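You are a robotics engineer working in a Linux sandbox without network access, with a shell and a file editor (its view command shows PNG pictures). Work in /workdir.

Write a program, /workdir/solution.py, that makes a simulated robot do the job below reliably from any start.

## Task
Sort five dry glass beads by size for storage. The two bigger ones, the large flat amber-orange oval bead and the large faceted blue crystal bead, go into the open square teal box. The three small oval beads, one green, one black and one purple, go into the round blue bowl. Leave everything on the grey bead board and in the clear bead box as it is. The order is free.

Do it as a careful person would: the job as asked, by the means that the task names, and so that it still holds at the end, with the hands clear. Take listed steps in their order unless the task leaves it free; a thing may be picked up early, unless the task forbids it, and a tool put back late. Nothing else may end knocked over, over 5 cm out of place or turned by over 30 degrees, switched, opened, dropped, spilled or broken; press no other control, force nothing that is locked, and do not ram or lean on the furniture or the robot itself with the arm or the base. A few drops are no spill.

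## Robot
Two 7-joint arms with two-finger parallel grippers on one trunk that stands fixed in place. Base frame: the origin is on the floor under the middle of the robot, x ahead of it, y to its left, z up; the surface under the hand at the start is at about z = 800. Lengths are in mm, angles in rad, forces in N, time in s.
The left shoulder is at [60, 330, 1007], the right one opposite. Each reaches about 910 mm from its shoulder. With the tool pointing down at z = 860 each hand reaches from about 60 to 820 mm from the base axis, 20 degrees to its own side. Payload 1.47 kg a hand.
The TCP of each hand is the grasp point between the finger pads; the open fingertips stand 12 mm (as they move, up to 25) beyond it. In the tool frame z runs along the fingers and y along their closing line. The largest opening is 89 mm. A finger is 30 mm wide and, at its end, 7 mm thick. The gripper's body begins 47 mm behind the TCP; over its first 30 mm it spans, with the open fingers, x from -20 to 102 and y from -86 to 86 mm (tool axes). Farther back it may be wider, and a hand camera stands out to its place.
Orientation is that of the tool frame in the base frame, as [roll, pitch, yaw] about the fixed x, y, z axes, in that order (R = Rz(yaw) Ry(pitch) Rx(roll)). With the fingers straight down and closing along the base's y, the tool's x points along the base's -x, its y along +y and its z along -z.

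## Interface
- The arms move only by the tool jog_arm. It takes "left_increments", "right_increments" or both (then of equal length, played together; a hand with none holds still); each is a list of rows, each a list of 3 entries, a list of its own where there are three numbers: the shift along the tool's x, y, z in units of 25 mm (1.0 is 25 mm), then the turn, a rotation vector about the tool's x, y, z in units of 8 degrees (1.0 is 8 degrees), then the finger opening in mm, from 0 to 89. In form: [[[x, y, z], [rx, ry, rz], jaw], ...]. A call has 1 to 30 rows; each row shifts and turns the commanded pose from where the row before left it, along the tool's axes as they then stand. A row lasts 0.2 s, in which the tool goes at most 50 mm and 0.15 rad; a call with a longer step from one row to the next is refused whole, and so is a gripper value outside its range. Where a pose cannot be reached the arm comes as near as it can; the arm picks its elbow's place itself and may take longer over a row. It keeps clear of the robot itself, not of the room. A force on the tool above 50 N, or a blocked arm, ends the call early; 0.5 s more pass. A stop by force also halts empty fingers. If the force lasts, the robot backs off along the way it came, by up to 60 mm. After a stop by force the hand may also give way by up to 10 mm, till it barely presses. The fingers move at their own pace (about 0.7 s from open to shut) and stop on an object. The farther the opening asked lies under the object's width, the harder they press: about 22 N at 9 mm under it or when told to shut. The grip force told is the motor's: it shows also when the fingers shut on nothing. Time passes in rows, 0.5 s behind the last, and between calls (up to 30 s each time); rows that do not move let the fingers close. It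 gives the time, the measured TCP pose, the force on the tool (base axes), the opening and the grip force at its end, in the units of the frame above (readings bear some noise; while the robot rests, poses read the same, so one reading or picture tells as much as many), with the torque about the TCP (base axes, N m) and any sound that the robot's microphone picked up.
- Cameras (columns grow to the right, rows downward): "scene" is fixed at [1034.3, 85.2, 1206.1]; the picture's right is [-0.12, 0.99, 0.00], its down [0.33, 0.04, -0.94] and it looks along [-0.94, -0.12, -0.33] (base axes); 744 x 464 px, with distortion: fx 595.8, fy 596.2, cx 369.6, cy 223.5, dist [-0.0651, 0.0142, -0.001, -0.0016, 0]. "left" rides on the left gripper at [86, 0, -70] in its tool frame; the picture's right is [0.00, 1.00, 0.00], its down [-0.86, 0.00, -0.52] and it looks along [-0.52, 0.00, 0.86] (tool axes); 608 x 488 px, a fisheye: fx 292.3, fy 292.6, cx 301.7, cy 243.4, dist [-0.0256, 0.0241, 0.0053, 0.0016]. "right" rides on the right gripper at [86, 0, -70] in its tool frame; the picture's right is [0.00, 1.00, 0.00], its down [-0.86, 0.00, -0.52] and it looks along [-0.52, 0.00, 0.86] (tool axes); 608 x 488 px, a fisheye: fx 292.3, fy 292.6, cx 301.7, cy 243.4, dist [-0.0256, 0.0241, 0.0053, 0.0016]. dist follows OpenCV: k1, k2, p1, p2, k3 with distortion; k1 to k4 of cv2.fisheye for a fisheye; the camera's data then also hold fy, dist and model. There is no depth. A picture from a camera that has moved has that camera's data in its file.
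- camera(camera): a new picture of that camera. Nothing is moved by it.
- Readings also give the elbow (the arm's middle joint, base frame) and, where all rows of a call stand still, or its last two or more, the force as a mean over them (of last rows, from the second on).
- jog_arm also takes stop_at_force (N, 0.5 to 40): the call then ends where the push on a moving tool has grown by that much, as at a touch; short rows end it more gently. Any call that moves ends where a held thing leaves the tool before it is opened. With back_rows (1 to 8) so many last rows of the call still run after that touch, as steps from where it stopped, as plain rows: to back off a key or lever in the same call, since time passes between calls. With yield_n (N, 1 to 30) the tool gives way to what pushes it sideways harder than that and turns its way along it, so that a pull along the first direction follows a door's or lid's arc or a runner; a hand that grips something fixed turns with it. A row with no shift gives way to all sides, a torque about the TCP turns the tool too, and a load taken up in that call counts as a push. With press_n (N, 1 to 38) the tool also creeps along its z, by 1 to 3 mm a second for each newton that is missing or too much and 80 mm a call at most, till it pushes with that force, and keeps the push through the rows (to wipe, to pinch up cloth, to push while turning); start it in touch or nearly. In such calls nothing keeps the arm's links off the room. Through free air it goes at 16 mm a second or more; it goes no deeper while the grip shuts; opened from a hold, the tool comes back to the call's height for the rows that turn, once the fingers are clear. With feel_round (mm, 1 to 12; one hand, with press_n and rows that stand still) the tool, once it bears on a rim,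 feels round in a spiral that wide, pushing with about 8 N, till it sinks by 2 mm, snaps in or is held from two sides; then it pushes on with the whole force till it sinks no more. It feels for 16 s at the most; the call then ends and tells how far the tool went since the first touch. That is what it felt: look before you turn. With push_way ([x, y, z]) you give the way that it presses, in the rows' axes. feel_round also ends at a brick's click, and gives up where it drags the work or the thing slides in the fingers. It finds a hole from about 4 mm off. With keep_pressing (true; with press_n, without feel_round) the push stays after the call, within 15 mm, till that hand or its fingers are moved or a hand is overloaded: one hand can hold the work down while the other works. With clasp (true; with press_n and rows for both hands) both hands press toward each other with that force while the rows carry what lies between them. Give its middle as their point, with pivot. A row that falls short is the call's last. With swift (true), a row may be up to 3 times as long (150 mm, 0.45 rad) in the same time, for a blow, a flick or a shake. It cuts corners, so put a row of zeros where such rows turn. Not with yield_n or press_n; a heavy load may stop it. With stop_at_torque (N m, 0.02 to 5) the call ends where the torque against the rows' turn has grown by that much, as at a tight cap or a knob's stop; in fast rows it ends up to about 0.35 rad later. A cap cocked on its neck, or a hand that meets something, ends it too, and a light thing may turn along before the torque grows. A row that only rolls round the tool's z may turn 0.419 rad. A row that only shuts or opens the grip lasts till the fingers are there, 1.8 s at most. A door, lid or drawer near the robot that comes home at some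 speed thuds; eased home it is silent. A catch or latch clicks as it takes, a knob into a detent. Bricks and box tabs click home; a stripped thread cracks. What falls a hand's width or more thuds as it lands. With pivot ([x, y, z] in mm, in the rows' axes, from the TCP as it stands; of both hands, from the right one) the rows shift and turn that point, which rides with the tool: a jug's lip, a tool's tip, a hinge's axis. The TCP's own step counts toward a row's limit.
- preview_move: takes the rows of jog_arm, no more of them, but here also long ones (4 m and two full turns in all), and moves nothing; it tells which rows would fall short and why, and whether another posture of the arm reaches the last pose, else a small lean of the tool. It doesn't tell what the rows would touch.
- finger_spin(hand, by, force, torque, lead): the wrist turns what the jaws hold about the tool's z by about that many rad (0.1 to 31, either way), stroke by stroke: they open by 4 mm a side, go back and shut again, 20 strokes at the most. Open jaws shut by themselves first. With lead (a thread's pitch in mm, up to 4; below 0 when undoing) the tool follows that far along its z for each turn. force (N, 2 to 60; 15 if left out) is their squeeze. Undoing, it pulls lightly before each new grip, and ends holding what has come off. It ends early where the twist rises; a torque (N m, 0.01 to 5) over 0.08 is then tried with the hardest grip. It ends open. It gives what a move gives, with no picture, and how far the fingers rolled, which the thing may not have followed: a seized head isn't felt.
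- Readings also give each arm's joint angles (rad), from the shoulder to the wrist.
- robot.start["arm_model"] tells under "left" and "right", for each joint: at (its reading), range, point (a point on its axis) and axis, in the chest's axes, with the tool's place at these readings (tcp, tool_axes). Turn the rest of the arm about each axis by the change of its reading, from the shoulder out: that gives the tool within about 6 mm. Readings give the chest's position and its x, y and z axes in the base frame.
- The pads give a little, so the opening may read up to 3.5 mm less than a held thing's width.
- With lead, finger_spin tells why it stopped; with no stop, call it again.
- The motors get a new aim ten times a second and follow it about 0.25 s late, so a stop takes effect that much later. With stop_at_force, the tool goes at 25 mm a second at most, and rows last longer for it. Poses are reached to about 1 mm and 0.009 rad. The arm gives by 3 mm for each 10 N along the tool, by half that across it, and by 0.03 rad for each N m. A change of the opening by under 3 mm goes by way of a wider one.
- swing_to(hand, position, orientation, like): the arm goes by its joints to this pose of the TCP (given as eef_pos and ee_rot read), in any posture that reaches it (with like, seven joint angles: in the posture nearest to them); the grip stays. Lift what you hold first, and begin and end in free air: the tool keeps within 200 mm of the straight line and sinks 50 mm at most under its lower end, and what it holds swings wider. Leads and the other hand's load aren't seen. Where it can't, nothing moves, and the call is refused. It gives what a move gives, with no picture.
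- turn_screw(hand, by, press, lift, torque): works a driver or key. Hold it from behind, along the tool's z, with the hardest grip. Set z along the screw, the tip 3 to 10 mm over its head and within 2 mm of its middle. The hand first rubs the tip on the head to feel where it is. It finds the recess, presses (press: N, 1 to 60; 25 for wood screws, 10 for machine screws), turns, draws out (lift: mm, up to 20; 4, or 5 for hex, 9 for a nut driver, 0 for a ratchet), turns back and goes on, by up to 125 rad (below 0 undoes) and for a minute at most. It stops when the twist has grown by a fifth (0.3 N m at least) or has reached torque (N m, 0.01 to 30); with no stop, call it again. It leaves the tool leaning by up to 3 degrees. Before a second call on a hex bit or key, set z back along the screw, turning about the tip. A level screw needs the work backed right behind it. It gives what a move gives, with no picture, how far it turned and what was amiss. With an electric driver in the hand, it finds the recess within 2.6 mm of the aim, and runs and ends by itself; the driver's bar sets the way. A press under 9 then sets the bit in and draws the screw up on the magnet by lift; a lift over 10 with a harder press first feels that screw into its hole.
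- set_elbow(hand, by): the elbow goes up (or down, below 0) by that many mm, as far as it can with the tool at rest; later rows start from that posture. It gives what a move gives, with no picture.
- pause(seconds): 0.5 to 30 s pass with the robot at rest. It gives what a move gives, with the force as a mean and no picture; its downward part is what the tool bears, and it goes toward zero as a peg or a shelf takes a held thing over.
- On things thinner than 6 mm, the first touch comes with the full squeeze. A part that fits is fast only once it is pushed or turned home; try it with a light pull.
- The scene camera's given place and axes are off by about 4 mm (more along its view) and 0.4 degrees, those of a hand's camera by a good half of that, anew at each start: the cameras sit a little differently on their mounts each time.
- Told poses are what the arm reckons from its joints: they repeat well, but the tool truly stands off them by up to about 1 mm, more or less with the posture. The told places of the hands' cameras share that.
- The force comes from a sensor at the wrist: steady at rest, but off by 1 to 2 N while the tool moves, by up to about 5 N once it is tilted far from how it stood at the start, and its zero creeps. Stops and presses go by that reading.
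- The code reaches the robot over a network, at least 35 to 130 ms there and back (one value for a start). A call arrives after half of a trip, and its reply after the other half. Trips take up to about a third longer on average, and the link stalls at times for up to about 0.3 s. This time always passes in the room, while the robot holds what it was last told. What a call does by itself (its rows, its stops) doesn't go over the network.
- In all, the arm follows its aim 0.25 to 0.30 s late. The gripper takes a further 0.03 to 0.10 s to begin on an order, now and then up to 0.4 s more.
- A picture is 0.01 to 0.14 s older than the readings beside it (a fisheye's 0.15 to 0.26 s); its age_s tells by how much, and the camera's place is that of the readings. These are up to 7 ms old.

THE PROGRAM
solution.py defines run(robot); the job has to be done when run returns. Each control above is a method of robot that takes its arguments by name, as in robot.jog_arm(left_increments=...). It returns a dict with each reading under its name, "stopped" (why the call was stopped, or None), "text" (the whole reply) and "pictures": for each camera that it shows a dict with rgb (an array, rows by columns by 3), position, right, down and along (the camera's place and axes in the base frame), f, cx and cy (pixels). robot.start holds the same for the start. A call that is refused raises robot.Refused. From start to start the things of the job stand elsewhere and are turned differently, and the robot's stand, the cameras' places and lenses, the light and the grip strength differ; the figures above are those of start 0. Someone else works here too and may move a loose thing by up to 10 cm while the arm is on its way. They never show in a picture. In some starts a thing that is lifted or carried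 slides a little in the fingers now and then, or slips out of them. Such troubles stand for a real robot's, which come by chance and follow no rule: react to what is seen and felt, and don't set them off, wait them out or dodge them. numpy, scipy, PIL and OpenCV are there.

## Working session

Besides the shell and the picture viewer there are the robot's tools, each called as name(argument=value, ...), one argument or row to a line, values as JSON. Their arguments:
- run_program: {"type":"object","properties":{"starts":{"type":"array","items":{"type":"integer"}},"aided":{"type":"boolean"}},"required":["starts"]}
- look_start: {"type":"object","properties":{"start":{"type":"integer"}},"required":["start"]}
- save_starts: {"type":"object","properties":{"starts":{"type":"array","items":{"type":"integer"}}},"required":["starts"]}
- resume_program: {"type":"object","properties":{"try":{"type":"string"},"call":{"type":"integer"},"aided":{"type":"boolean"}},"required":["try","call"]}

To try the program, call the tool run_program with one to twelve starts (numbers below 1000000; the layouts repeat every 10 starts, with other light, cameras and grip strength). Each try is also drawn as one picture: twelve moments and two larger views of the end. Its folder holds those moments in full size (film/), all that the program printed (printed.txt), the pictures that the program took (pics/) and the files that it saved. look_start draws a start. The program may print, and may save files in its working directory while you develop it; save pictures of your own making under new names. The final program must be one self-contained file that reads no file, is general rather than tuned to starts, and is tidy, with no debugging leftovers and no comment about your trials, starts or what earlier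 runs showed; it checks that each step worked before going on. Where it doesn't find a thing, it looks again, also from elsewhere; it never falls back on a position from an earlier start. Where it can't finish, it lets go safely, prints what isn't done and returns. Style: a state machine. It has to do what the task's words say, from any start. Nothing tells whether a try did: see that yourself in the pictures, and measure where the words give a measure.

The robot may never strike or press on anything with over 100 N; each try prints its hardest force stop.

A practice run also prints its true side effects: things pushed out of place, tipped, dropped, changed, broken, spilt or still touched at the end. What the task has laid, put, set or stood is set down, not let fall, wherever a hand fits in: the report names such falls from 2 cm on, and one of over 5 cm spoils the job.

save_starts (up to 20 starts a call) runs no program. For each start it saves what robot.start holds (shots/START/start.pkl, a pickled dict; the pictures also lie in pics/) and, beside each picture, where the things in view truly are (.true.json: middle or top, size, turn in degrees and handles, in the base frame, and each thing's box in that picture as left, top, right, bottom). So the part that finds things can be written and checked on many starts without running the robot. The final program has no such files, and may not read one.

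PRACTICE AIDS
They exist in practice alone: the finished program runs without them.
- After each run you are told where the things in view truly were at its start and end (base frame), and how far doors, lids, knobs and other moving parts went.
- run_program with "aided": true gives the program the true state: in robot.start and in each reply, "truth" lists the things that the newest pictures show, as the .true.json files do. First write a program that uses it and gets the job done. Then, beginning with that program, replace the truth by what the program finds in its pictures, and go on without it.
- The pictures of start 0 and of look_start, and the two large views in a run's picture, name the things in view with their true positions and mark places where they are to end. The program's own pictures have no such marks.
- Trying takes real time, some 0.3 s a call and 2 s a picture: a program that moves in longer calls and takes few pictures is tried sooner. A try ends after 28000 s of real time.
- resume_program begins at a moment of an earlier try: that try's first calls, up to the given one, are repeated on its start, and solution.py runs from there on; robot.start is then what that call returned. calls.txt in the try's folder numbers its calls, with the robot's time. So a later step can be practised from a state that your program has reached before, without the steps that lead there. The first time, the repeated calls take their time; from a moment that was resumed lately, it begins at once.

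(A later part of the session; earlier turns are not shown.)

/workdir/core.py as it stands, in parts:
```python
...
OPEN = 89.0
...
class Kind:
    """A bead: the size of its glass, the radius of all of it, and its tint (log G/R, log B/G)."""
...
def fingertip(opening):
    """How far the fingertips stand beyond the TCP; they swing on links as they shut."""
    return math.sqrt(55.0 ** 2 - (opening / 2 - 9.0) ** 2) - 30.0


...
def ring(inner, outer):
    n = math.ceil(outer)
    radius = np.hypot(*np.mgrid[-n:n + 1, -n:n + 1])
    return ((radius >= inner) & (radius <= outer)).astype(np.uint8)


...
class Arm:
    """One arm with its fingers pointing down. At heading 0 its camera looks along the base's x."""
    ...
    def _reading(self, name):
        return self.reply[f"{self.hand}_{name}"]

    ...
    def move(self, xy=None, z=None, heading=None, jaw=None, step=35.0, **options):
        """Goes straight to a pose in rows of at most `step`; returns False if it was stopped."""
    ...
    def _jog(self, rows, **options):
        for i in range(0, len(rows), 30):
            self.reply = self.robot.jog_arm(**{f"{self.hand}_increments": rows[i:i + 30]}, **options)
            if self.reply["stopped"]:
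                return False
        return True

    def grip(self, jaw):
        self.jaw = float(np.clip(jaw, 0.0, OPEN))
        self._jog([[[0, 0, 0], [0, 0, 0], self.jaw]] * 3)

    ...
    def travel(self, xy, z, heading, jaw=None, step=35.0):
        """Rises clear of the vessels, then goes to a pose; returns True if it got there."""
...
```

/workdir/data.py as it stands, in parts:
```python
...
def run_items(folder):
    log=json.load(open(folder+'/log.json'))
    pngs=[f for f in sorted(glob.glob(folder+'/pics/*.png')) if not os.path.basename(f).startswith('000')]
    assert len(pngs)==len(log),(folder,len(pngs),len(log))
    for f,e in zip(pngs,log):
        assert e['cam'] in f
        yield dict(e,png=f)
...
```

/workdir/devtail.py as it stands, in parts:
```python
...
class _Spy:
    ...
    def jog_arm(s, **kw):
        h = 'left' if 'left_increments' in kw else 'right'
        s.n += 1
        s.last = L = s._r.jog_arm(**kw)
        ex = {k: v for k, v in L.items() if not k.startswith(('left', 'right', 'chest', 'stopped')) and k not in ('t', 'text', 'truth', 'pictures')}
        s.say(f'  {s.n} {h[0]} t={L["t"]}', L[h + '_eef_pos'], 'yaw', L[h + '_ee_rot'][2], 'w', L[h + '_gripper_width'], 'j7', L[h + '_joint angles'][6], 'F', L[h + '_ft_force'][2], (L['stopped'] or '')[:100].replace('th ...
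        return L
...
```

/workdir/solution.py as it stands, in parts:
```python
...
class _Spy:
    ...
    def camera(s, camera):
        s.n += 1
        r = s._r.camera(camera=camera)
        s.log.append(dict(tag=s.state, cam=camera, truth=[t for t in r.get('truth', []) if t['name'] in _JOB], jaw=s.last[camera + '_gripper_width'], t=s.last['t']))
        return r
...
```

run_program(
  starts=[9,10,16,17],
  aided=true,
)

```text
start 9: the program ran to its end; ended at 218 s after 123 calls; force stops 0; side effects: none; picture: runs/005_start9/film.png
truly, at the start (base frame, mm): faceted crystal bead middle [612.0, 274.0, 807.0], turned -179.0 degrees; gift box middle [480.0, 124.0, 816.0], turned -164.0 degrees; flat oval glass bead middle [512.0, 227.0, 804.0], turned 48.0 degrees; oval bead middle [571.0, -104.0, 805.0], turned 90.0 degrees; bead bowl middle [504.0, -9.0, 821.0], turned 172.0 degrees; oval bead middle [393.0, -144.0, 805.0], turned -16.0 degrees; oval bead middle [534.0, -244.0, 805.0], turned 137.0 degrees; resin pendant middle [675.0, -397.0, 808.0], turned -90.0 degrees; pewter blank middle [675.0, -455.0, 806.0], turned -90.0 degrees; resin pendant middle [725.0, -397.0, 808.0], turned -90.0 degrees
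truly, at the end (base frame, mm): faceted crystal bead middle [498.0, 128.0, 810.0], turned 81.0 degrees; gift box middle [480.0, 124.0, 816.0], turned -164.0 degrees; flat oval glass bead middle [466.0, 120.0, 808.0], turned 19.0 degrees; oval bead middle [505.0, 1.0, 812.0], turned 82.0 degrees; bead bowl middle [503.0, -11.0, 821.0], turned 172.0 degrees; oval bead middle [501.0, -24.0, 812.0], turned -96.0 degrees; oval bead middle [486.0, -14.0, 812.0], turned 176.0 degrees; resin pendant middle [675.0, -397.0, 808.0], turned -90.0 degrees; pewter blank middle [675.0, -455.0, 806.0], turned -90.0 degrees; flower brooch middle [672.0, 545.0, 810.0], turned -90.0 degrees; packet of blue beads middle [700.0, -525.0, 807.0], turned -90.0 degrees; finishing tray middle [700.0, -510.0, 806.0], turned -90.0 degrees; resin pendant middle [725.0, -397.0, 808.0], turned -90.0 degrees; pewter blank middle [725.0, -455.0, 806.0], turned -90.0 degrees; silver cuff middle [722.0, 485.0, 816.0], turned 180.0 degrees; repair tray middle [700.0, 550.0, 807.0], turned -90.0 degrees
Done: the three small beads are in the bowl and the two big ones in the box.

start 10: the program ran to its end; ended at 215 s after 121 calls; force stops 0; side effects: none; picture: runs/005_start10/film.png
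truly, at the start (base frame, mm): faceted crystal bead middle [406.0, 224.0, 807.0], turned -72.0 degrees; gift box middle [476.0, 62.0, 816.0], turned 172.0 degrees; flat oval glass bead middle [358.0, 185.0, 804.0], turned -109.0 degrees; oval bead middle [506.0, -104.0, 805.0], turned 80.0 degrees; bead bowl middle [352.0, 85.0, 821.0], turned 114.0 degrees; oval bead middle [307.0, -120.0, 805.0], turned -124.0 degrees; oval bead middle [394.0, -232.0, 805.0], turned -117.0 degrees; packet of two rings middle [686.0, -61.0, 817.0], turned -138.0 degrees; barrel bead middle [711.0, -177.0, 807.0], turned -20.0 degrees; barrel bead middle [722.0, -156.0, 807.0], turned -55.0 degrees; barrel bead middle [723.0, -133.0, 807.0], turned -90.0 degrees; resin pendant middle [575.0, -397.0, 808.0], turned -90.0 degrees; small bag of spacers middle [719.0, -45.0, 818.0], turned 180.0 degrees; bronze coin bead middle [664.0, 65.0, 806.0], turned -115.0 degrees; resin pendant middle [625.0, -397.0, 808.0], turned -90.0 degrees; hinged bead box middle [759.0, -169.0, 815.0], turned -106.0 degrees
truly, at the end (base frame, mm): faceted crystal bead middle [478.0, 78.0, 810.0], turned -115.0 degrees; gift box middle [476.0, 62.0, 816.0], turned 172.0 degrees; flat oval glass bead middle [475.0, 45.0, 808.0], turned -93.0 degrees; oval bead middle [353.0, 72.0, 812.0], turned 70.0 degrees; bead bowl middle [354.0, 86.0, 821.0], turned 111.0 degrees; oval bead middle [354.0, 98.0, 812.0], turned -98.0 degrees; oval bead middle [346.0, 85.0, 812.0], turned -174.0 degrees; resin pendant middle [575.0, -397.0, 808.0], turned -90.0 degrees; pewter blank middle [575.0, -455.0, 806.0], turned -90.0 degrees; resin pendant middle [625.0, -397.0, 808.0], turned -90.0 degrees; packet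 of blue beads middle [600.0, -525.0, 807.0], turned -90.0 degrees; finishing tray middle [600.0, -510.0, 806.0], turned -90.0 degrees; pewter blank middle [625.0, -455.0, 806.0], turned -90.0 degrees; packet of pink beads middle [600.0, -600.0, 807.0], turned -90.0 degrees; freshly tied bangle middle [730.0, -530.0, 804.0], turned 180.0 degrees; long packet of beads middle [703.0, 211.0, 803.0], turned -87.0 degrees
Done: the three small beads are in the bowl and the two big ones in the box.

start 16: the program ran to its end; ended at 345 s after 181 calls; force stops 0; side effects: blue crystal is still touched; picture: runs/005_start16/film.png
truly, at the start (base frame, mm): faceted crystal bead middle [470.0, 201.0, 807.0], turned -118.0 degrees; gift box middle [310.0, -45.0, 816.0], turned 170.0 degrees; flat oval glass bead middle [296.0, 152.0, 804.0], turned 69.0 degrees; oval bead middle [444.0, -193.0, 805.0], turned -122.0 degrees; bead bowl middle [417.0, 84.0, 821.0], turned 39.0 degrees; oval bead middle [374.0, -215.0, 805.0], turned 12.0 degrees; oval bead middle [462.0, -368.0, 805.0], turned 92.0 degrees; resin pendant middle [575.0, -447.0, 808.0], turned -90.0 degrees; resin pendant middle [625.0, -447.0, 808.0], turned -90.0 degrees; packet of two rings middle [686.0, -111.0, 817.0], turned -138.0 degrees; pewter blank middle [575.0, -505.0, 806.0], turned -90.0 degrees; pewter blank middle [625.0, -505.0, 806.0], turned -90.0 degrees; small bag of spacers middle [719.0, -95.0, 818.0], turned 180.0 degrees; hinged bead box middle [759.0, -219.0, 815.0], turned -106.0 degrees; foil glass bead middle [647.0, 18.0, 809.0], turned -98.0 degrees; flower glass bead middle [644.0, 4.0, 808.0], turned 18.0 degrees
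truly, at the end (base frame, mm): faceted crystal bead middle [405.0, 367.0, 1016.0], turned 152.0 degrees; gift box middle [310.0, -45.0, 816.0], turned 170.0 degrees; flat oval glass bead middle [306.0, -59.0, 808.0], turned 90.0 degrees; oval bead middle [424.0, 97.0, 812.0], turned -117.0 degrees; bead bowl middle [418.0, 86.0, 821.0], turned 39.0 degrees; oval bead middle [400.0, 75.0, 814.0], turned -37.0 degrees; oval bead middle [419.0, 78.0, 812.0], turned 92.0 degrees; resin pendant middle [575.0, -447.0, 808.0], turned -90.0 degrees; pewter blank middle [575.0, -505.0, 806.0], turned -90.0 degrees; silver cuff middle [622.0, 435.0, 816.0], turned 180.0 degrees; repair tray middle [600.0, 500.0, 807.0], turned -90.0 degrees; resin pendant middle [625.0, -447.0, 808.0], turned -90.0 degrees; pewter blank middle [625.0, -505.0, 806.0], turned -90.0 degrees; finishing tray middle [600.0, -560.0, 806.0], turned -90.0 degrees; packet of blue beads middle [600.0, -575.0, 807.0], turned -90.0 degrees; plain brass bar middle [545.0, 680.0, 803.0], turned -90.0 degrees
truly, parts that move: cleaner start key slides from 0 (shut) to 2 (open) mm: -0 at the start, -0 to -0 on the way, -0 at the end; bead box lid turns from 0 (shut) to 180 (open) degrees: 180 at the start, 180 to 180 on the way, 180 at the end; cleaner lid turns from 0 (shut) to 100 (open) degrees: -0 at the start, -0 to -0 on the way, -0 at the end
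Not done: the crystal bead was not seen in the box.

start 17: the program ran to its end; ended at 214 s after 123 calls; force stops 0; side effects: none; picture: runs/005_start17/film.png
truly, at the start (base frame, mm): faceted crystal bead middle [505.0, 297.0, 807.0], turned -76.0 degrees; gift box middle [509.0, 14.0, 816.0], turned 152.0 degrees; flat oval glass bead middle [424.0, 330.0, 804.0], turned 35.0 degrees; oval bead middle [555.0, -141.0, 805.0], turned 103.0 degrees; bead bowl middle [367.0, -39.0, 821.0], turned -128.0 degrees; oval bead middle [383.0, -170.0, 805.0], turned -64.0 degrees; oval bead middle [529.0, -239.0, 805.0], turned -70.0 degrees; head pin middle [688.0, 50.0, 812.0], turned 105.0 degrees; foil glass bead middle [697.0, 68.0, 809.0], turned -98.0 degrees; flower glass bead middle [694.0, 54.0, 808.0], turned 18.0 degrees; bronze coin bead middle [714.0, 65.0, 806.0], turned -115.0 degrees; long packet of beads middle [753.0, 211.0, 803.0], turned -87.0 degrees; oval clasp middle [766.0, 83.0, 813.0], turned -85.0 degrees; crystal slider bead middle [772.0, 67.0, 814.0], turned -136.0 degrees; bead board middle [770.0, 50.0, 808.0], turned -90.0 degrees; tangle of findings middle [780.0, 71.0, 807.0], turned -90.0 degrees
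truly, at the end (base frame, mm): faceted crystal bead middle [510.0, 35.0, 810.0], turned -131.0 degrees; gift box middle [509.0, 14.0, 816.0], turned 152.0 degrees; flat oval glass bead middle [500.0, 0.0, 808.0], turned 66.0 degrees; oval bead middle [370.0, -45.0, 812.0], turned 93.0 degrees; bead bowl middle [370.0, -37.0, 821.0], turned -131.0 degrees; oval bead middle [364.0, -20.0, 812.0], turned -69.0 degrees; oval bead middle [385.0, -36.0, 812.0], turned -85.0 degrees; resin pendant middle [625.0, -397.0, 808.0], turned -90.0 degrees; pewter blank middle [625.0, -455.0, 806.0], turned -90.0 degrees; flower brooch middle [622.0, 545.0, 810.0], turned -90.0 degrees; packet of blue beads middle [650.0, -525.0, 807.0], turned -90.0 degrees; resin pendant middle [675.0, -397.0, 808.0], turned -90.0 degrees; finishing tray middle [650.0, -510.0, 806.0], turned -90.0 degrees; silver cuff middle [672.0, 485.0, 816.0], turned -180.0 degrees; pewter blank middle [675.0, -455.0, 806.0], turned -90.0 degrees; repair tray middle [650.0, 550.0, 807.0], turned -90.0 degrees
Done: the three small beads are in the bowl and the two big ones in the box.
```

```bash
cd /workdir; grep SEQ runs/005*/trace.txt; awk '/STATE aim crystal/{c++} c>=1' runs/005_start16/trace.txt | cut -c1-170 | head -42; python3 -c "
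from data import *
its=list(run_items('runs/005_start16'))
for it in its:
    T=[t for t in it['truth'] if t['name']=='faceted crystal bead']
    if it['t']>190 and it['t']<250: print(it['png'][-13:],it['tag'],it['jaw'],it['t'],T and (T[0]['centre'],T[0]['yaw']))
"
```

```text
runs/005_start10/trace.txt:SEQ survey choose aim:gr OK aim:bl OK aim:pu OK aim:am OK aim:cr OK verify finish
runs/005_start16/trace.txt:SEQ survey choose aim:gr OK aim:bl OK aim:pu OK aim:am OK aim:cr OK search choose verify finish
runs/005_start17/trace.txt:SEQ survey choose aim:gr OK aim:bl OK aim:pu OK aim:am OK aim:cr OK verify finish
runs/005_start9/trace.txt:SEQ survey choose aim:gr OK aim:bl OK aim:pu OK aim:am OK aim:cr OK verify finish
STATE aim crystal left 
  95 l t=163.9 [474.7, 199.3, 900.1] yaw -1.749 w 48.0 j7 -1.44 F 0.1  
  96 LOOK l bowl(416,87) s1.02 e2.3; crystal@table(470,199) s1.00 e2.5; green@bowl(421,98) s1.00 e2.9
  97 l t=167.2 [469.1, 197.4, 873.9] yaw -2.089 w 48.0 j7 -1.778 F 0.4  
  98 LOOK l bowl(417,87) s0.72 e1.3; crystal@table(471,198) s1.00 e3.0; green@bowl(423,98) s1.00 e1.7
STATE grasp crystal left Spot(xy=array([470.8443299 , 198.08095082]), heading=np.float64(1.3089969389957472), opening=48, height=0.0)
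  99 l t=170.0 [471.4, 198.1, 873.9] yaw -1.834 w 48.0 j7 -1.527 F 0.1  
  100 l t=172.8 [471.4, 198.2, 832.2] yaw -1.836 w 48.0 j7 -1.524 F 0.3  
  101 l t=175.1 [471.3, 198.6, 822.9] yaw -1.836 w 48.0 j7 -1.538 F 0.2 stopped in row 9 (left hand): TOUCH; the commanded p 
  102 l t=175.9 [471.2, 198.7, 826.0] yaw -1.836 w 48.0 j7 -1.538 F 0.0  
  103 l t=177.4 [471.4, 198.6, 826.0] yaw -1.836 w 12.0 j7 -1.538 F 0.1  
  104 l t=179.0 [470.8, 198.3, 873.3] yaw -1.836 w 12.0 j7 -1.529 F -0.2  
STATE carry crystal left 
  105 l t=181.2 [330.9, 127.4, 874.1] yaw -1.791 w 12.0 j7 -1.183 F 0.2  
  106 l t=183.4 [312.2, -22.5, 875.3] yaw -1.751 w 12.0 j7 -0.801 F 0.3  
STATE line_up crystal left 
  107 LOOK l amber@box(305,-58) s1.00 e1.4; box(309,-43) s1.39 e1.8
  108 l t=185.4 [311.9, -27.8, 874.1] yaw -1.742 w 12.0 j7 -0.78 F 0.0  
  109 LOOK l amber@box(305,-57) s1.00 e1.8; box(309,-44) s1.30 e1.3
  110 l t=187.5 [312.2, -28.4, 873.8] yaw -1.742 w 12.0 j7 -0.771 F 0.0  
STATE set_down crystal left Spot(xy=array([311.93025449, -28.29606841]), heading=np.float64(1.3962634015954636), opening=18.0, height=np.float64(5.0))
  111 l t=189.7 [312.2, -28.2, 844.2] yaw -1.742 w 12.0 j7 -0.757 F 0.0  
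  112 l t=192.2 [312.2, -28.0, 830.2] yaw -1.742 w 12.0 j7 -0.745 F 0.2  
  113 l t=193.6 [312.2, -28.3, 830.2] yaw -1.742 w 18.0 j7 -0.74 F -0.1  
  114 l t=195.3 [311.9, -28.2, 881.8] yaw -1.742 w 18.0 j7 -0.78 F -0.1  
STATE check crystal left 
  115 l t=196.6 [313.3, -18.3, 899.9] yaw -1.74 w 88.8 j7 -0.813 F 0.2  
  116 LOOK l amber@box(306,-57) s1.00 e2.0; box(309,-44) s1.26 e1.7
  117 l t=200.6 [334.5, -40.2, 900.0] yaw -2.969 w 88.8 j7 -2.014 F -0.2  
  118 LOOK l amber@box(307,-58) s1.00 e1.5; box(311,-45) s1.42 e1.1
  119 l t=207.0 [286.0, -39.0, 900.3] yaw -0.171 w 88.8 j7 0.833 F -0.4  
  120 LOOK l amber@box(303,-59) s1.00 e2.6; black@bowl(402,76) s0.46 e2.6; bowl(416,84) s0.72 e3.1; box(307,-46) s1.47 e3.0; green@bowl(421,98) s1.00 e2.8; purple@bowl(41
STATE choose crystal left 
STATE search crystal left 
  121 l t=214.0 [335.7, -26.2, 938.9] yaw -2.971 w 88.8 j7 -2.072 F 0.1  
  122 LOOK l amber@box(307,-58) s1.00 e1.1; box(310,-45) s1.23 e0.4
  123 l t=219.2 [304.7, -5.1, 1019.6] yaw -1.394 w 88.8 j7 -0.515 F 0.2  
  124 LOOK l black@bowl(404,76) s1.00 e4.1; bowl(415,84) s1.04 e3.6; green@bowl(422,99) s1.00 e2.6; purple@bowl(418,79) s1.00 e2.0
  125 l t=225.2 [381.8, 400.4, 1020.3] yaw -2.646 w 88.8 j7 -2.529 F 0.3  
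  126 r t=227.2 [426.4, -190.0, 1019.7] yaw 3.138 w 88.8 j7 -2.222 F -0.1  
  127 LOOK r amber@box(308,-56) s1.00 e3.4; bowl(420,88) s1.02 e2.8; box(311,-42) s0.98 e3.0
  128 r t=231.8 [379.9, -399.7, 1018.2] yaw 2.648 w 88.8 j7 -2.117 F -0.2  
/143_left.png check 88.8 196.6 ([354.0, -21.0, 896.0], -137.0)
/145_left.png check 88.8 200.6 ([347.0, -78.0, 896.0], 146.0)
/148_left.png check 88.8 207.0 ([287.0, 1.0, 896.0], -60.0)
/150_left.png search 88.8 214.0 ([349.0, -64.0, 935.0], 134.0)
/153_left.png search 88.8 219.2 ([343.0, 8.0, 1016.0], -137.0)
156_right.png search 88.8 227.2 ([406.0, 369.0, 1016.0], 150.0)
/160_left.png search 88.8 234.6 ([433.0, 151.0, 1016.0], 121.0)
/162_left.png search 88.8 238.4 ([453.0, 51.0, 935.0], 131.0)
/165_left.png search 88.8 244.7 ([456.0, 116.0, 936.0], -150.0)
/167_left.png search 88.8 249.9 ([391.0, 127.0, 937.0], -70.0)
```

```bash
cd /workdir && P=runs/005_start16/pics; ls $P | grep png | sed -n '26,34p' | tr '\n' ' '; python3 - <<'E'
import cv2,numpy as np
from data import *
its=[it for it in run_items('runs/005_start16') if 163<it['t']<208]
ims=[cv2.resize(cv2.imread(it['png'])[190:400,150:460],None,fx=1.9,fy=1.9,interpolation=cv2.INTER_CUBIC) for it in its[:6]]
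cv2.imwrite('view/m1.png',np.vstack([np.hstack(ims[:3]),np.hstack(ims[3:6])]))
E
```

```text
120_left.png 122_left.png 133_left.png 135_left.png 143_left.png 145_left.png 148_left.png 150_left.png 153_left.png 
```

View /workdir/view/m1.png

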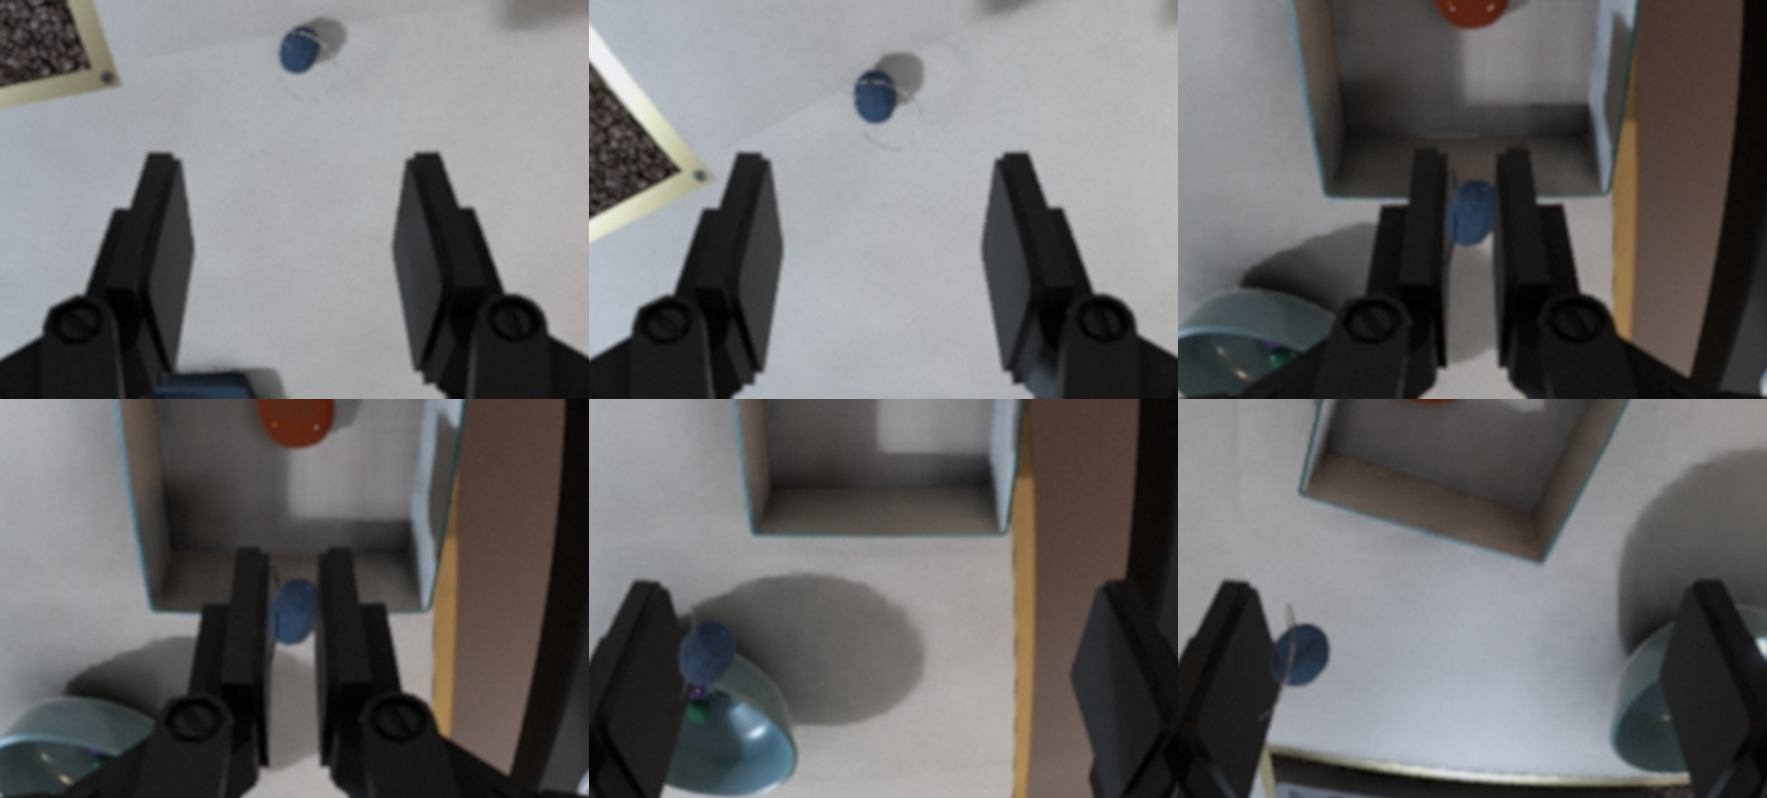

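```bash
cd /workdir && grep -h -A6 "STATE grasp crystal" runs/005_start{9,10,17}/trace.txt | grep -o " w [0-9.]*" | tr '\n' ' '; cat > exp_crystal.py <<'E'


def run(robot):
    rng = np.random.default_rng(int(abs(robot.start['left_eef_pos'][0]) * 10))
    arm = Arm(robot, 'left'); f = open('exp.txt', 'w')
    def truth():
        r = robot.camera(camera='left')
        T = [t for t in r['truth'] if t['name'] == 'faceted crystal bead']
        return T[0] if T else None
    arm.travel((450, 230), 980, 0.0, OPEN)
    t = truth(); home = np.array([430., 270.]) if t['centre'][0] > 450 else np.array(t['centre'][:2]) + (20, 50)
    for i in range(30):
        mode, rel = [('gentle', 0), ('full', 90), ('gentle', 45), ('gentle', 0), ('gentle', 90), ('gentle', 135)][i % 6] if i < 24 else ('full', 0)
        rel += rng.uniform(-12, 12)
        h = math.radians((t['yaw'] + rel) % 180)
        xy = np.array(t['centre'][:2]) + rng.uniform(-2, 2, 2)
        arm.move(xy, 850, h, 44, step=45)
        arm.move(z=825.7, step=10)
        log = []
        if mode == 'full':
            arm.grip(0)
        else:
            for jaw in np.arange(26, 2, -3.2):
                arm.jaw = float(jaw); arm._jog([[[0, 0, 0], [0, 0, 0], arm.jaw]])
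                log.append((round(jaw, 1), arm.opening, arm._reading('gripper_force')))
                if arm.opening - jaw > 1.8: break
        w0, F0 = arm.opening, arm._reading('gripper_force')
        arm.move(z=850, step=10)
        ok = arm.move(home + (0, 40), 850, h * 0.5, step=20) and arm.move(home, 850, rng.uniform(0.5, 2.5), step=20)
        w1, F1 = arm.opening, arm._reading('gripper_force')
        arm.move(z=800 + 1.5 + fingertip(max(w1, 10)), step=6)
        arm.grip(w1 + 8)
        arm.move(z=870, step=20)
        t2 = truth()
        print(i, mode, 'rel %.0f' % rel, 'w', w0, w1, 'F', F0, F1, 'ok' if ok else arm.reply['stopped'], 'z', t2 and t2['centre'][2], 'off', t2 and np.round(t2['centre'][:2] - home), log[-2:], file=f, flush=True)
        t = t2
        if t is None or t['centre'][2] > 830: print('stuck at', i); break
E
cat core.py exp_crystal.py > solution.py
```

```text
 w 48.4  w 48.4  w 48.4  w 48.4  w 26.0  w 26.0  w 47.6  w 47.6  w 47.6  w 47.6  w 18.0  w 18.0  w 48.5  w 48.5  w 48.8  w 48.5  w 18.0  w 18.0 
```

run_program(
  starts=[16,9],
  aided=true,
)

```text
start 16: the program ran to its end; ended at 464 s after 358 calls; force stops 0; side effects: blue crystal is still touched; picture: runs/006_start16/film.png
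truly, at the start (base frame, mm): faceted crystal bead middle [470.0, 201.0, 807.0], turned -118.0 degrees; gift box middle [310.0, -45.0, 816.0], turned 170.0 degrees; flat oval glass bead middle [296.0, 152.0, 804.0], turned 69.0 degrees; oval bead middle [444.0, -193.0, 805.0], turned -122.0 degrees; bead bowl middle [417.0, 84.0, 821.0], turned 39.0 degrees; oval bead middle [374.0, -215.0, 805.0], turned 12.0 degrees; oval bead middle [462.0, -368.0, 805.0], turned 92.0 degrees; resin pendant middle [575.0, -447.0, 808.0], turned -90.0 degrees; resin pendant middle [625.0, -447.0, 808.0], turned -90.0 degrees; packet of two rings middle [686.0, -111.0, 817.0], turned -138.0 degrees; pewter blank middle [575.0, -505.0, 806.0], turned -90.0 degrees; pewter blank middle [625.0, -505.0, 806.0], turned -90.0 degrees; small bag of spacers middle [719.0, -95.0, 818.0], turned 180.0 degrees; hinged bead box middle [759.0, -219.0, 815.0], turned -106.0 degrees; foil glass bead middle [647.0, 18.0, 809.0], turned -98.0 degrees; flower glass bead middle [644.0, 4.0, 808.0], turned 18.0 degrees
truly, at the end (base frame, mm): faceted crystal bead middle [436.0, 274.0, 857.0], turned -107.0 degrees; gift box middle [310.0, -45.0, 816.0], turned 170.0 degrees; flat oval glass bead middle [296.0, 152.0, 804.0], turned 69.0 degrees; oval bead middle [444.0, -193.0, 805.0], turned -122.0 degrees; bead bowl middle [417.0, 84.0, 821.0], turned 39.0 degrees; oval bead middle [374.0, -215.0, 805.0], turned 12.0 degrees; oval bead middle [462.0, -368.0, 805.0], turned 92.0 degrees; silver cuff middle [622.0, 435.0, 816.0], turned 180.0 degrees; flower brooch middle [572.0, 495.0, 810.0], turned -90.0 degrees; repair tray middle [600.0, 500.0, 807.0], turned -90.0 degrees; long packet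 of beads middle [703.0, 161.0, 803.0], turned -87.0 degrees; foil glass bead middle [647.0, 18.0, 809.0], turned -98.0 degrees; gold bangle middle [600.0, 565.0, 810.0], turned -90.0 degrees; flower glass bead middle [644.0, 4.0, 808.0], turned 18.0 degrees; bronze coin bead middle [664.0, 15.0, 806.0], turned -115.0 degrees; resin pendant middle [575.0, -447.0, 808.0], turned -90.0 degrees
stuck at 29

start 9: the program ran to its end; ended at 339 s after 247 calls; force stops 0; side effects: blue crystal is still touched; picture: runs/006_start9/film.png
truly, at the start (base frame, mm): faceted crystal bead middle [612.0, 274.0, 807.0], turned -179.0 degrees; gift box middle [480.0, 124.0, 816.0], turned -164.0 degrees; flat oval glass bead middle [512.0, 227.0, 804.0], turned 48.0 degrees; oval bead middle [571.0, -104.0, 805.0], turned 90.0 degrees; bead bowl middle [504.0, -9.0, 821.0], turned 172.0 degrees; oval bead middle [393.0, -144.0, 805.0], turned -16.0 degrees; oval bead middle [534.0, -244.0, 805.0], turned 137.0 degrees; resin pendant middle [675.0, -397.0, 808.0], turned -90.0 degrees; pewter blank middle [675.0, -455.0, 806.0], turned -90.0 degrees; resin pendant middle [725.0, -397.0, 808.0], turned -90.0 degrees
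truly, at the end (base frame, mm): faceted crystal bead middle [427.0, 277.0, 846.0], turned -23.0 degrees; gift box middle [480.0, 124.0, 816.0], turned -164.0 degrees; flat oval glass bead middle [512.0, 227.0, 804.0], turned 48.0 degrees; oval bead middle [571.0, -104.0, 805.0], turned 90.0 degrees; bead bowl middle [504.0, -9.0, 821.0], turned 172.0 degrees; oval bead middle [393.0, -144.0, 805.0], turned -16.0 degrees; oval bead middle [534.0, -244.0, 805.0], turned 137.0 degrees; silver cuff middle [722.0, 485.0, 816.0], turned 180.0 degrees; flower brooch middle [672.0, 545.0, 810.0], turned -90.0 degrees; foil glass bead middle [748.0, 68.0, 809.0], turned -98.0 degrees; heart bead middle [756.0, 81.0, 806.0], turned -82.0 degrees; head pin middle [738.0, 50.0, 812.0], turned 105.0 degrees; long packet of beads middle [803.0, 211.0, 803.0], turned -87.0 degrees; flower glass bead middle [744.0, 54.0, 808.0], turned 18.0 degrees; repair tray middle [700.0, 550.0, 807.0], turned -90.0 degrees; bronze coin bead middle [764.0, 65.0, 806.0], turned -115.0 degrees
stuck at 19
```

```bash
cd /workdir; for s in 16 9; do sed 's/np.float64//g; s/; the commanded.*z/ z/' runs/006_start$s/exp.txt | cut -c1-150; done; python3 - <<'E'
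import cv2,numpy as np,glob
ims=[]
for s in (16,9):
    fs=[f for f in sorted(glob.glob(f'runs/006_start{s}/pics/*left.png'))][-2:]
    ims+=[cv2.resize(cv2.imread(f)[190:370,220:400],None,fx=2.5,fy=2.5,interpolation=cv2.INTER_CUBIC) for f in fs]
cv2.imwrite('view/m1.png',np.hstack(ims))
E
```

```text
0 gentle rel 9 w 14.8 14.8 F 14.5 14.8 ok z 807.0 off [-2.  3.] [((13.2), 14.8, 3.5), ((10.0), 14.8, 14.5)]
1 full rel 100 w 24.5 24.5 F 27.8 27.9 ok z 807.0 off [-1. -1.] []
2 gentle rel 51 w 20.5 20.5 F 13.3 13.6 ok z 807.0 off [0. 0.] [((19.6), 20.5, 0.9), ((16.4), 20.5, 13.3)]
3 gentle rel -11 w 22.5 22.5 F 7.9 8.4 ok z 807.0 off [-1. -2.] [((22.8), 23.2, 0.0), ((19.6), 22.5, 7.9)]
4 gentle rel 94 w 24.5 24.5 F 17.9 17.5 ok z 807.0 off [-1. -2.] [((22.8), 24.5, 4.1), ((19.6), 24.5, 17.9)]
5 gentle rel 126 w 26.8 26.8 F 13.5 14.1 ok z 807.0 off [-1.  1.] [((26.0), 26.8, 1.1), ((22.8), 26.8, 13.5)]
6 gentle rel -8 w 18.8 16.8 F 0.0 0.1 ok z 804.0 off [-2.  1.] [((19.6), 19.5, 0.0), ((16.4), 18.8, 0.0)]
7 full rel 89 w 12.0 12.0 F 27.8 27.6 ok z 807.0 off [17.  1.] []
8 gentle rel 39 w 19.5 19.5 F 11.0 11.7 ok z 807.0 off [ 1. -1.] [((19.6), 20.0, 0.5), ((16.4), 19.5, 11.0)]
9 gentle rel 2 w 14.8 14.8 F 16.4 15.5 ok z 806.0 off [ 6. -4.] [((13.2), 14.8, 4.4), ((10.0), 14.8, 16.4)]
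10 gentle rel 85 w 24.0 24.0 F 17.8 17.1 ok z 807.0 off [ 1. -1.] [((22.8), 24.0, 3.0), ((19.6), 24.0, 17.8)]
11 gentle rel 143 w 26.0 26.0 F 11.5 11.2 ok z 807.0 off [-1.  4.] [((26.0), 26.0, 0.6), ((22.8), 26.0, 11.5)]
12 gentle rel 9 w 18.0 18.0 F 10.6 16.0 ok z 807.0 off [-2.  1.] [((16.4), 18.0, 4.1), ((13.2), 18.0, 10.6)]
13 full rel 79 w 21.2 21.2 F 28.2 28.0 ok z 807.0 off [-1.  0.] []
14 gentle rel 52 w 19.5 19.5 F 12.7 12.1 ok z 807.0 off [-1. -3.] [((19.6), 20.5, 1.3), ((16.4), 19.5, 12.7)]
15 gentle rel 10 w 14.8 14.8 F 15.4 15.6 ok z 807.0 off [-6.  4.] [((13.2), 14.8, 7.6), ((10.0), 14.8, 15.4)]
16 gentle rel 99 w 24.5 24.5 F 17.1 16.5 ok z 807.0 off [1. 0.] [((22.8), 24.5, 4.2), ((19.6), 24.5, 17.1)]
17 gentle rel 127 w 26.8 26.8 F 13.4 13.5 ok z 807.0 off [2. 0.] [((26.0), 26.8, 0.2), ((22.8), 26.8, 13.4)]
18 gentle rel -6 w 14.8 14.8 F 14.7 14.8 ok z 806.0 off [9. 0.] [((13.2), 14.8, 3.7), ((10.0), 14.8, 14.7)]
19 full rel 90 w 24.0 24.0 F 27.7 28.1 ok z 807.0 off [0. 1.] []
20 gentle rel 37 w 20.0 20.0 F 13.6 12.6 ok z 807.0 off [2. 1.] [((19.6), 20.0, 0.0), ((16.4), 20.0, 13.6)]
21 gentle rel 8 w 18.5 18.5 F 6.6 6.5 ok z 807.0 off [1. 0.] [((19.6), 19.5, 0.1), ((16.4), 18.5, 6.6)]
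22 gentle rel 98 w 24.5 24.5 F 15.2 15.7 ok z 807.0 off [-1. -1.] [((22.8), 24.5, 5.2), ((19.6), 24.5, 15.2)]
23 gentle rel 140 w 26.8 26.8 F 12.9 13.3 ok z 807.0 off [-2.  0.] [((26.0), 26.8, 0.5), ((22.8), 26.8, 12.9)]
24 full rel 10 w 14.8 14.5 F 28.1 27.6 ok z 807.0 off [-5. -6.] []
25 full rel -4 w 12.0 12.0 F 28.2 28.1 ok z 806.0 off [-11.  -7.] []
26 full rel -2 w 14.5 14.5 F 28.1 28.3 ok z 807.0 off [-3.  0.] []
27 full rel 10 w 14.5 14.5 F 27.4 27.7 ok z 807.0 off [-9. -1.] []
28 full rel -9 w 18.8 18.8 F 27.9 27.7 ok z 807.0 off [1. 2.] []
29 full rel -7 w 15.2 15.2 F 28.3 27.5 ok z 857.0 off [6. 4.] []
0 gentle rel 4 w 17.6 17.6 F 11.9 12.3 ok z 807.0 off [-2.  3.] [((16.4), 17.6, 3.0), ((13.2), 17.6, 11.9)]
1 full rel 98 w 24.4 24.0 F 27.9 27.7 ok z 807.0 off [-2.  2.] []
2 gentle rel 40 w 20.0 20.0 F 8.8 8.5 ok z 807.0 off [ 0. -1.] [((19.6), 20.0, 0.1), ((16.4), 20.0, 8.8)]
3 gentle rel 0 w 15.6 14.8 F 4.2 3.0 ok z 807.0 off [-8.  1.] [((16.4), 16.0, 0.1), ((13.2), 15.6, 4.2)]
4 gentle rel 87 w 24.0 24.0 F 12.7 12.0 ok z 807.0 off [-1. -1.] [((22.8), 24.0, 3.4), ((19.6), 24.0, 12.7)]
5 gentle rel 146 w 25.2 25.2 F 4.3 4.4 ok z 807.0 off [ 0. -1.] [((26.0), 26.0, 0.0), ((22.8), 25.2, 4.3)]
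6 gentle rel 1 w 14.8 14.8 F 12.3 12.2 ok z 806.0 off [-4.  6.] [((13.2), 14.8, 3.6), ((10.0), 14.8, 12.3)]
7 full rel 88 w 24.0 16.8 F 27.8 28.2 ok z 806.0 off [-12.   5.] []
8 gentle rel 37 w 20.0 20.0 F 9.4 9.0 ok z 807.0 off [-1. -1.] [((19.6), 20.0, 1.5), ((16.4), 20.0, 9.4)]
9 gentle rel -5 w 21.6 21.6 F 3.1 3.2 ok z 807.0 off [-1.  2.] [((22.8), 22.8, 0.2), ((19.6), 21.6, 3.1)]
10 gentle rel 91 w 24.4 24.4 F 12.1 11.2 ok z 807.0 off [ 0. -1.] [((22.8), 24.4, 1.9), ((19.6), 24.4, 12.1)]
11 gentle rel 138 w 26.8 26.8 F 8.8 8.8 ok z 807.0 off [1. 0.] [((26.0), 26.8, 0.2), ((22.8), 26.8, 8.8)]
12 gentle rel 9 w 18.0 14.0 F 12.4 2.9 ok z 807.0 off [ 9. -4.] [((16.4), 18.0, 3.2), ((13.2), 18.0, 12.4)]
13 full rel 87 w 24.0 24.0 F 28.0 28.1 ok z 807.0 off [0. 3.] []
14 gentle rel 39 w 20.0 20.0 F 8.9 8.6 ok z 807.0 off [-1. -2.] [((19.6), 20.0, 0.2), ((16.4), 20.0, 8.9)]
15 gentle rel -3 w 19.6 19.6 F 8.7 7.6 ok z 807.0 off [2. 3.] [((19.6), 20.0, 0.0), ((16.4), 19.6, 8.7)]
16 gentle rel 97 w 24.4 24.4 F 12.1 12.2 ok z 807.0 off [1. 0.] [((22.8), 24.4, 3.4), ((19.6), 24.4, 12.1)]
17 gentle rel 144 w 25.6 25.6 F 6.1 6.5 ok z 807.0 off [2. 0.] [((26.0), 25.6, 0.6), ((22.8), 25.6, 6.1)]
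18 gentle rel 12 w 14.8 14.8 F 12.4 11.9 ok z 807.0 off [ 5. -6.] [((13.2), 14.8, 2.8), ((10.0), 14.8, 12.4)]
19 full rel 86 w 24.0 14.4 F 27.8 28.2 ok z 847.0 off [-3.  7.] []
```

View /workdir/view/m1.png

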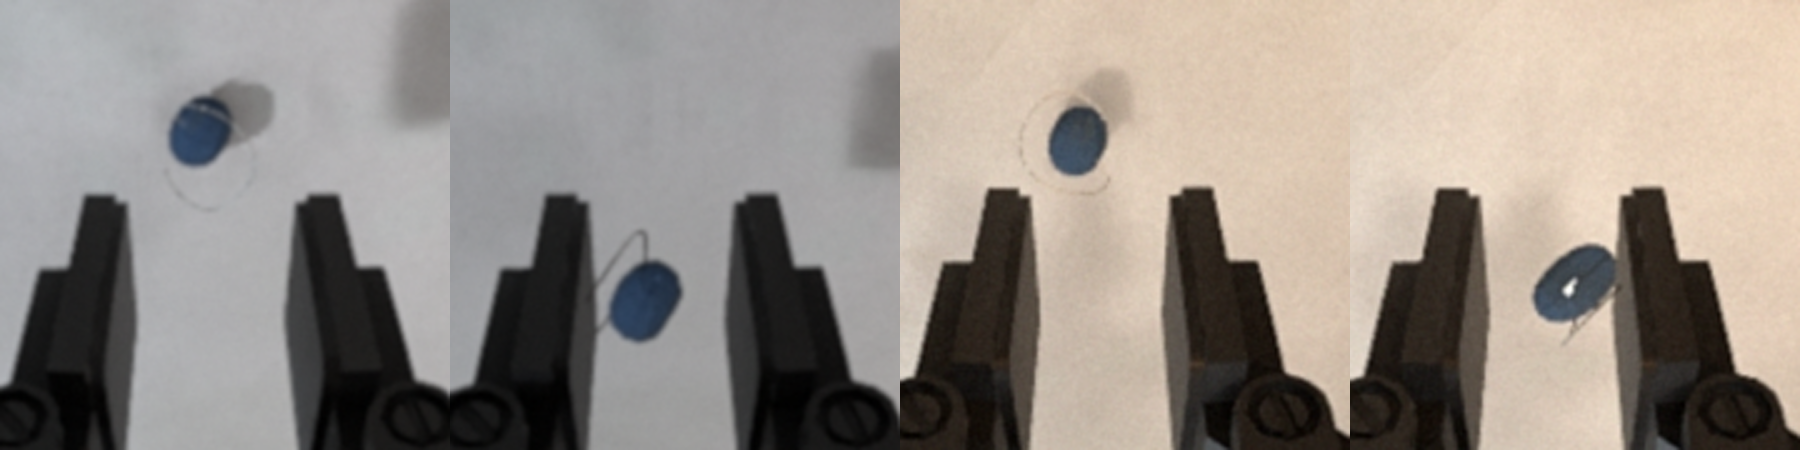

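```bash
cd /workdir && cat > ed.py <<'E'
class Ed:
    def __init__(s,f='core.py'): s.f=f; s.s=open(f).read()
    def __call__(s,a,b,n=1):
        assert s.s.count(a)==n,(a,s.s.count(a))
        s.s=s.s.replace(a,b)
    def between(s,a,b,new):
        i=s.s.index(a); j=s.s.index(b,i); s.s=s.s[:i]+new+s.s[j:]
    def save(s): open(s.f,'w').write(s.s)
E
python3 - <<'E'
from ed import Ed
rep=Ed()
rep('''    tint: tuple

''','''    tint: tuple
    wired: bool = False  # a thin wire hoop stands out from it

''')
rep('Kind("crystal", "box", 17, 12, 12, 19, (0.27, 0.27)),  # a wire hoop stands out from it','Kind("crystal", "box", 17, 12, 12, 19, (0.27, 0.27), wired=True),')
rep('''    if kind.name == "crystal":
        patch = ndimage.binary_closing(patch, ring(0, 5))  # its wire shines across it
''','''    if kind.wired:
        patch = ndimage.binary_closing(patch, ring(0, 5))  # the wire shines across the glass
''')
rep('''    def holds(self):
        return self.jaw == 0 and self.opening > 5
''','''    def nip(self):
        """Shuts in small steps until the fingers press lightly, so that a thin wire cannot dig into a pad."""
        self.grip(min(self.opening, 29.0))
        for _ in range(12):
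            if self.opening < 5 or self.holds() and self.opening > self.jaw + 2.4:
                break
            self.grip(self.opening - 3.4)

    def holds(self):
        return self._reading("gripper_force") > 1.5 and self.opening > max(self.jaw, 5)
''')
rep('''    shifts = np.array([0.0, -4.0, 4.0, -8.0, 8.0])
''','''    best_heading = bead.angle + (1.0 if kind.wired else 0.0)  # squeezed from the sides, a hoop flips up
    shifts = np.array([0.0, -4.0, 4.0, -8.0, 8.0])
''')
rep('math.sin(heading - bead.angle) ** 2','math.sin(heading - best_heading) ** 2')
rep('''        arm.grip(0)
''','''        if self.kind.wired:
            arm.nip()
        else:
            arm.grip(0)
''')
rep('(kind.length + 8, 4.0)','(max(kind.length + 8, 1.7 * kind.radius), 4.0)')
rep.save()
E
sed -i "s/'w', L\[h + '_gripper_width'\],/'w', L[h + '_gripper_width'], 'g', L[h + '_gripper_force'],/" devtail.py
python3 -c "import core" && cat core.py devtail.py > solution.py
```

```text
(no output)
```

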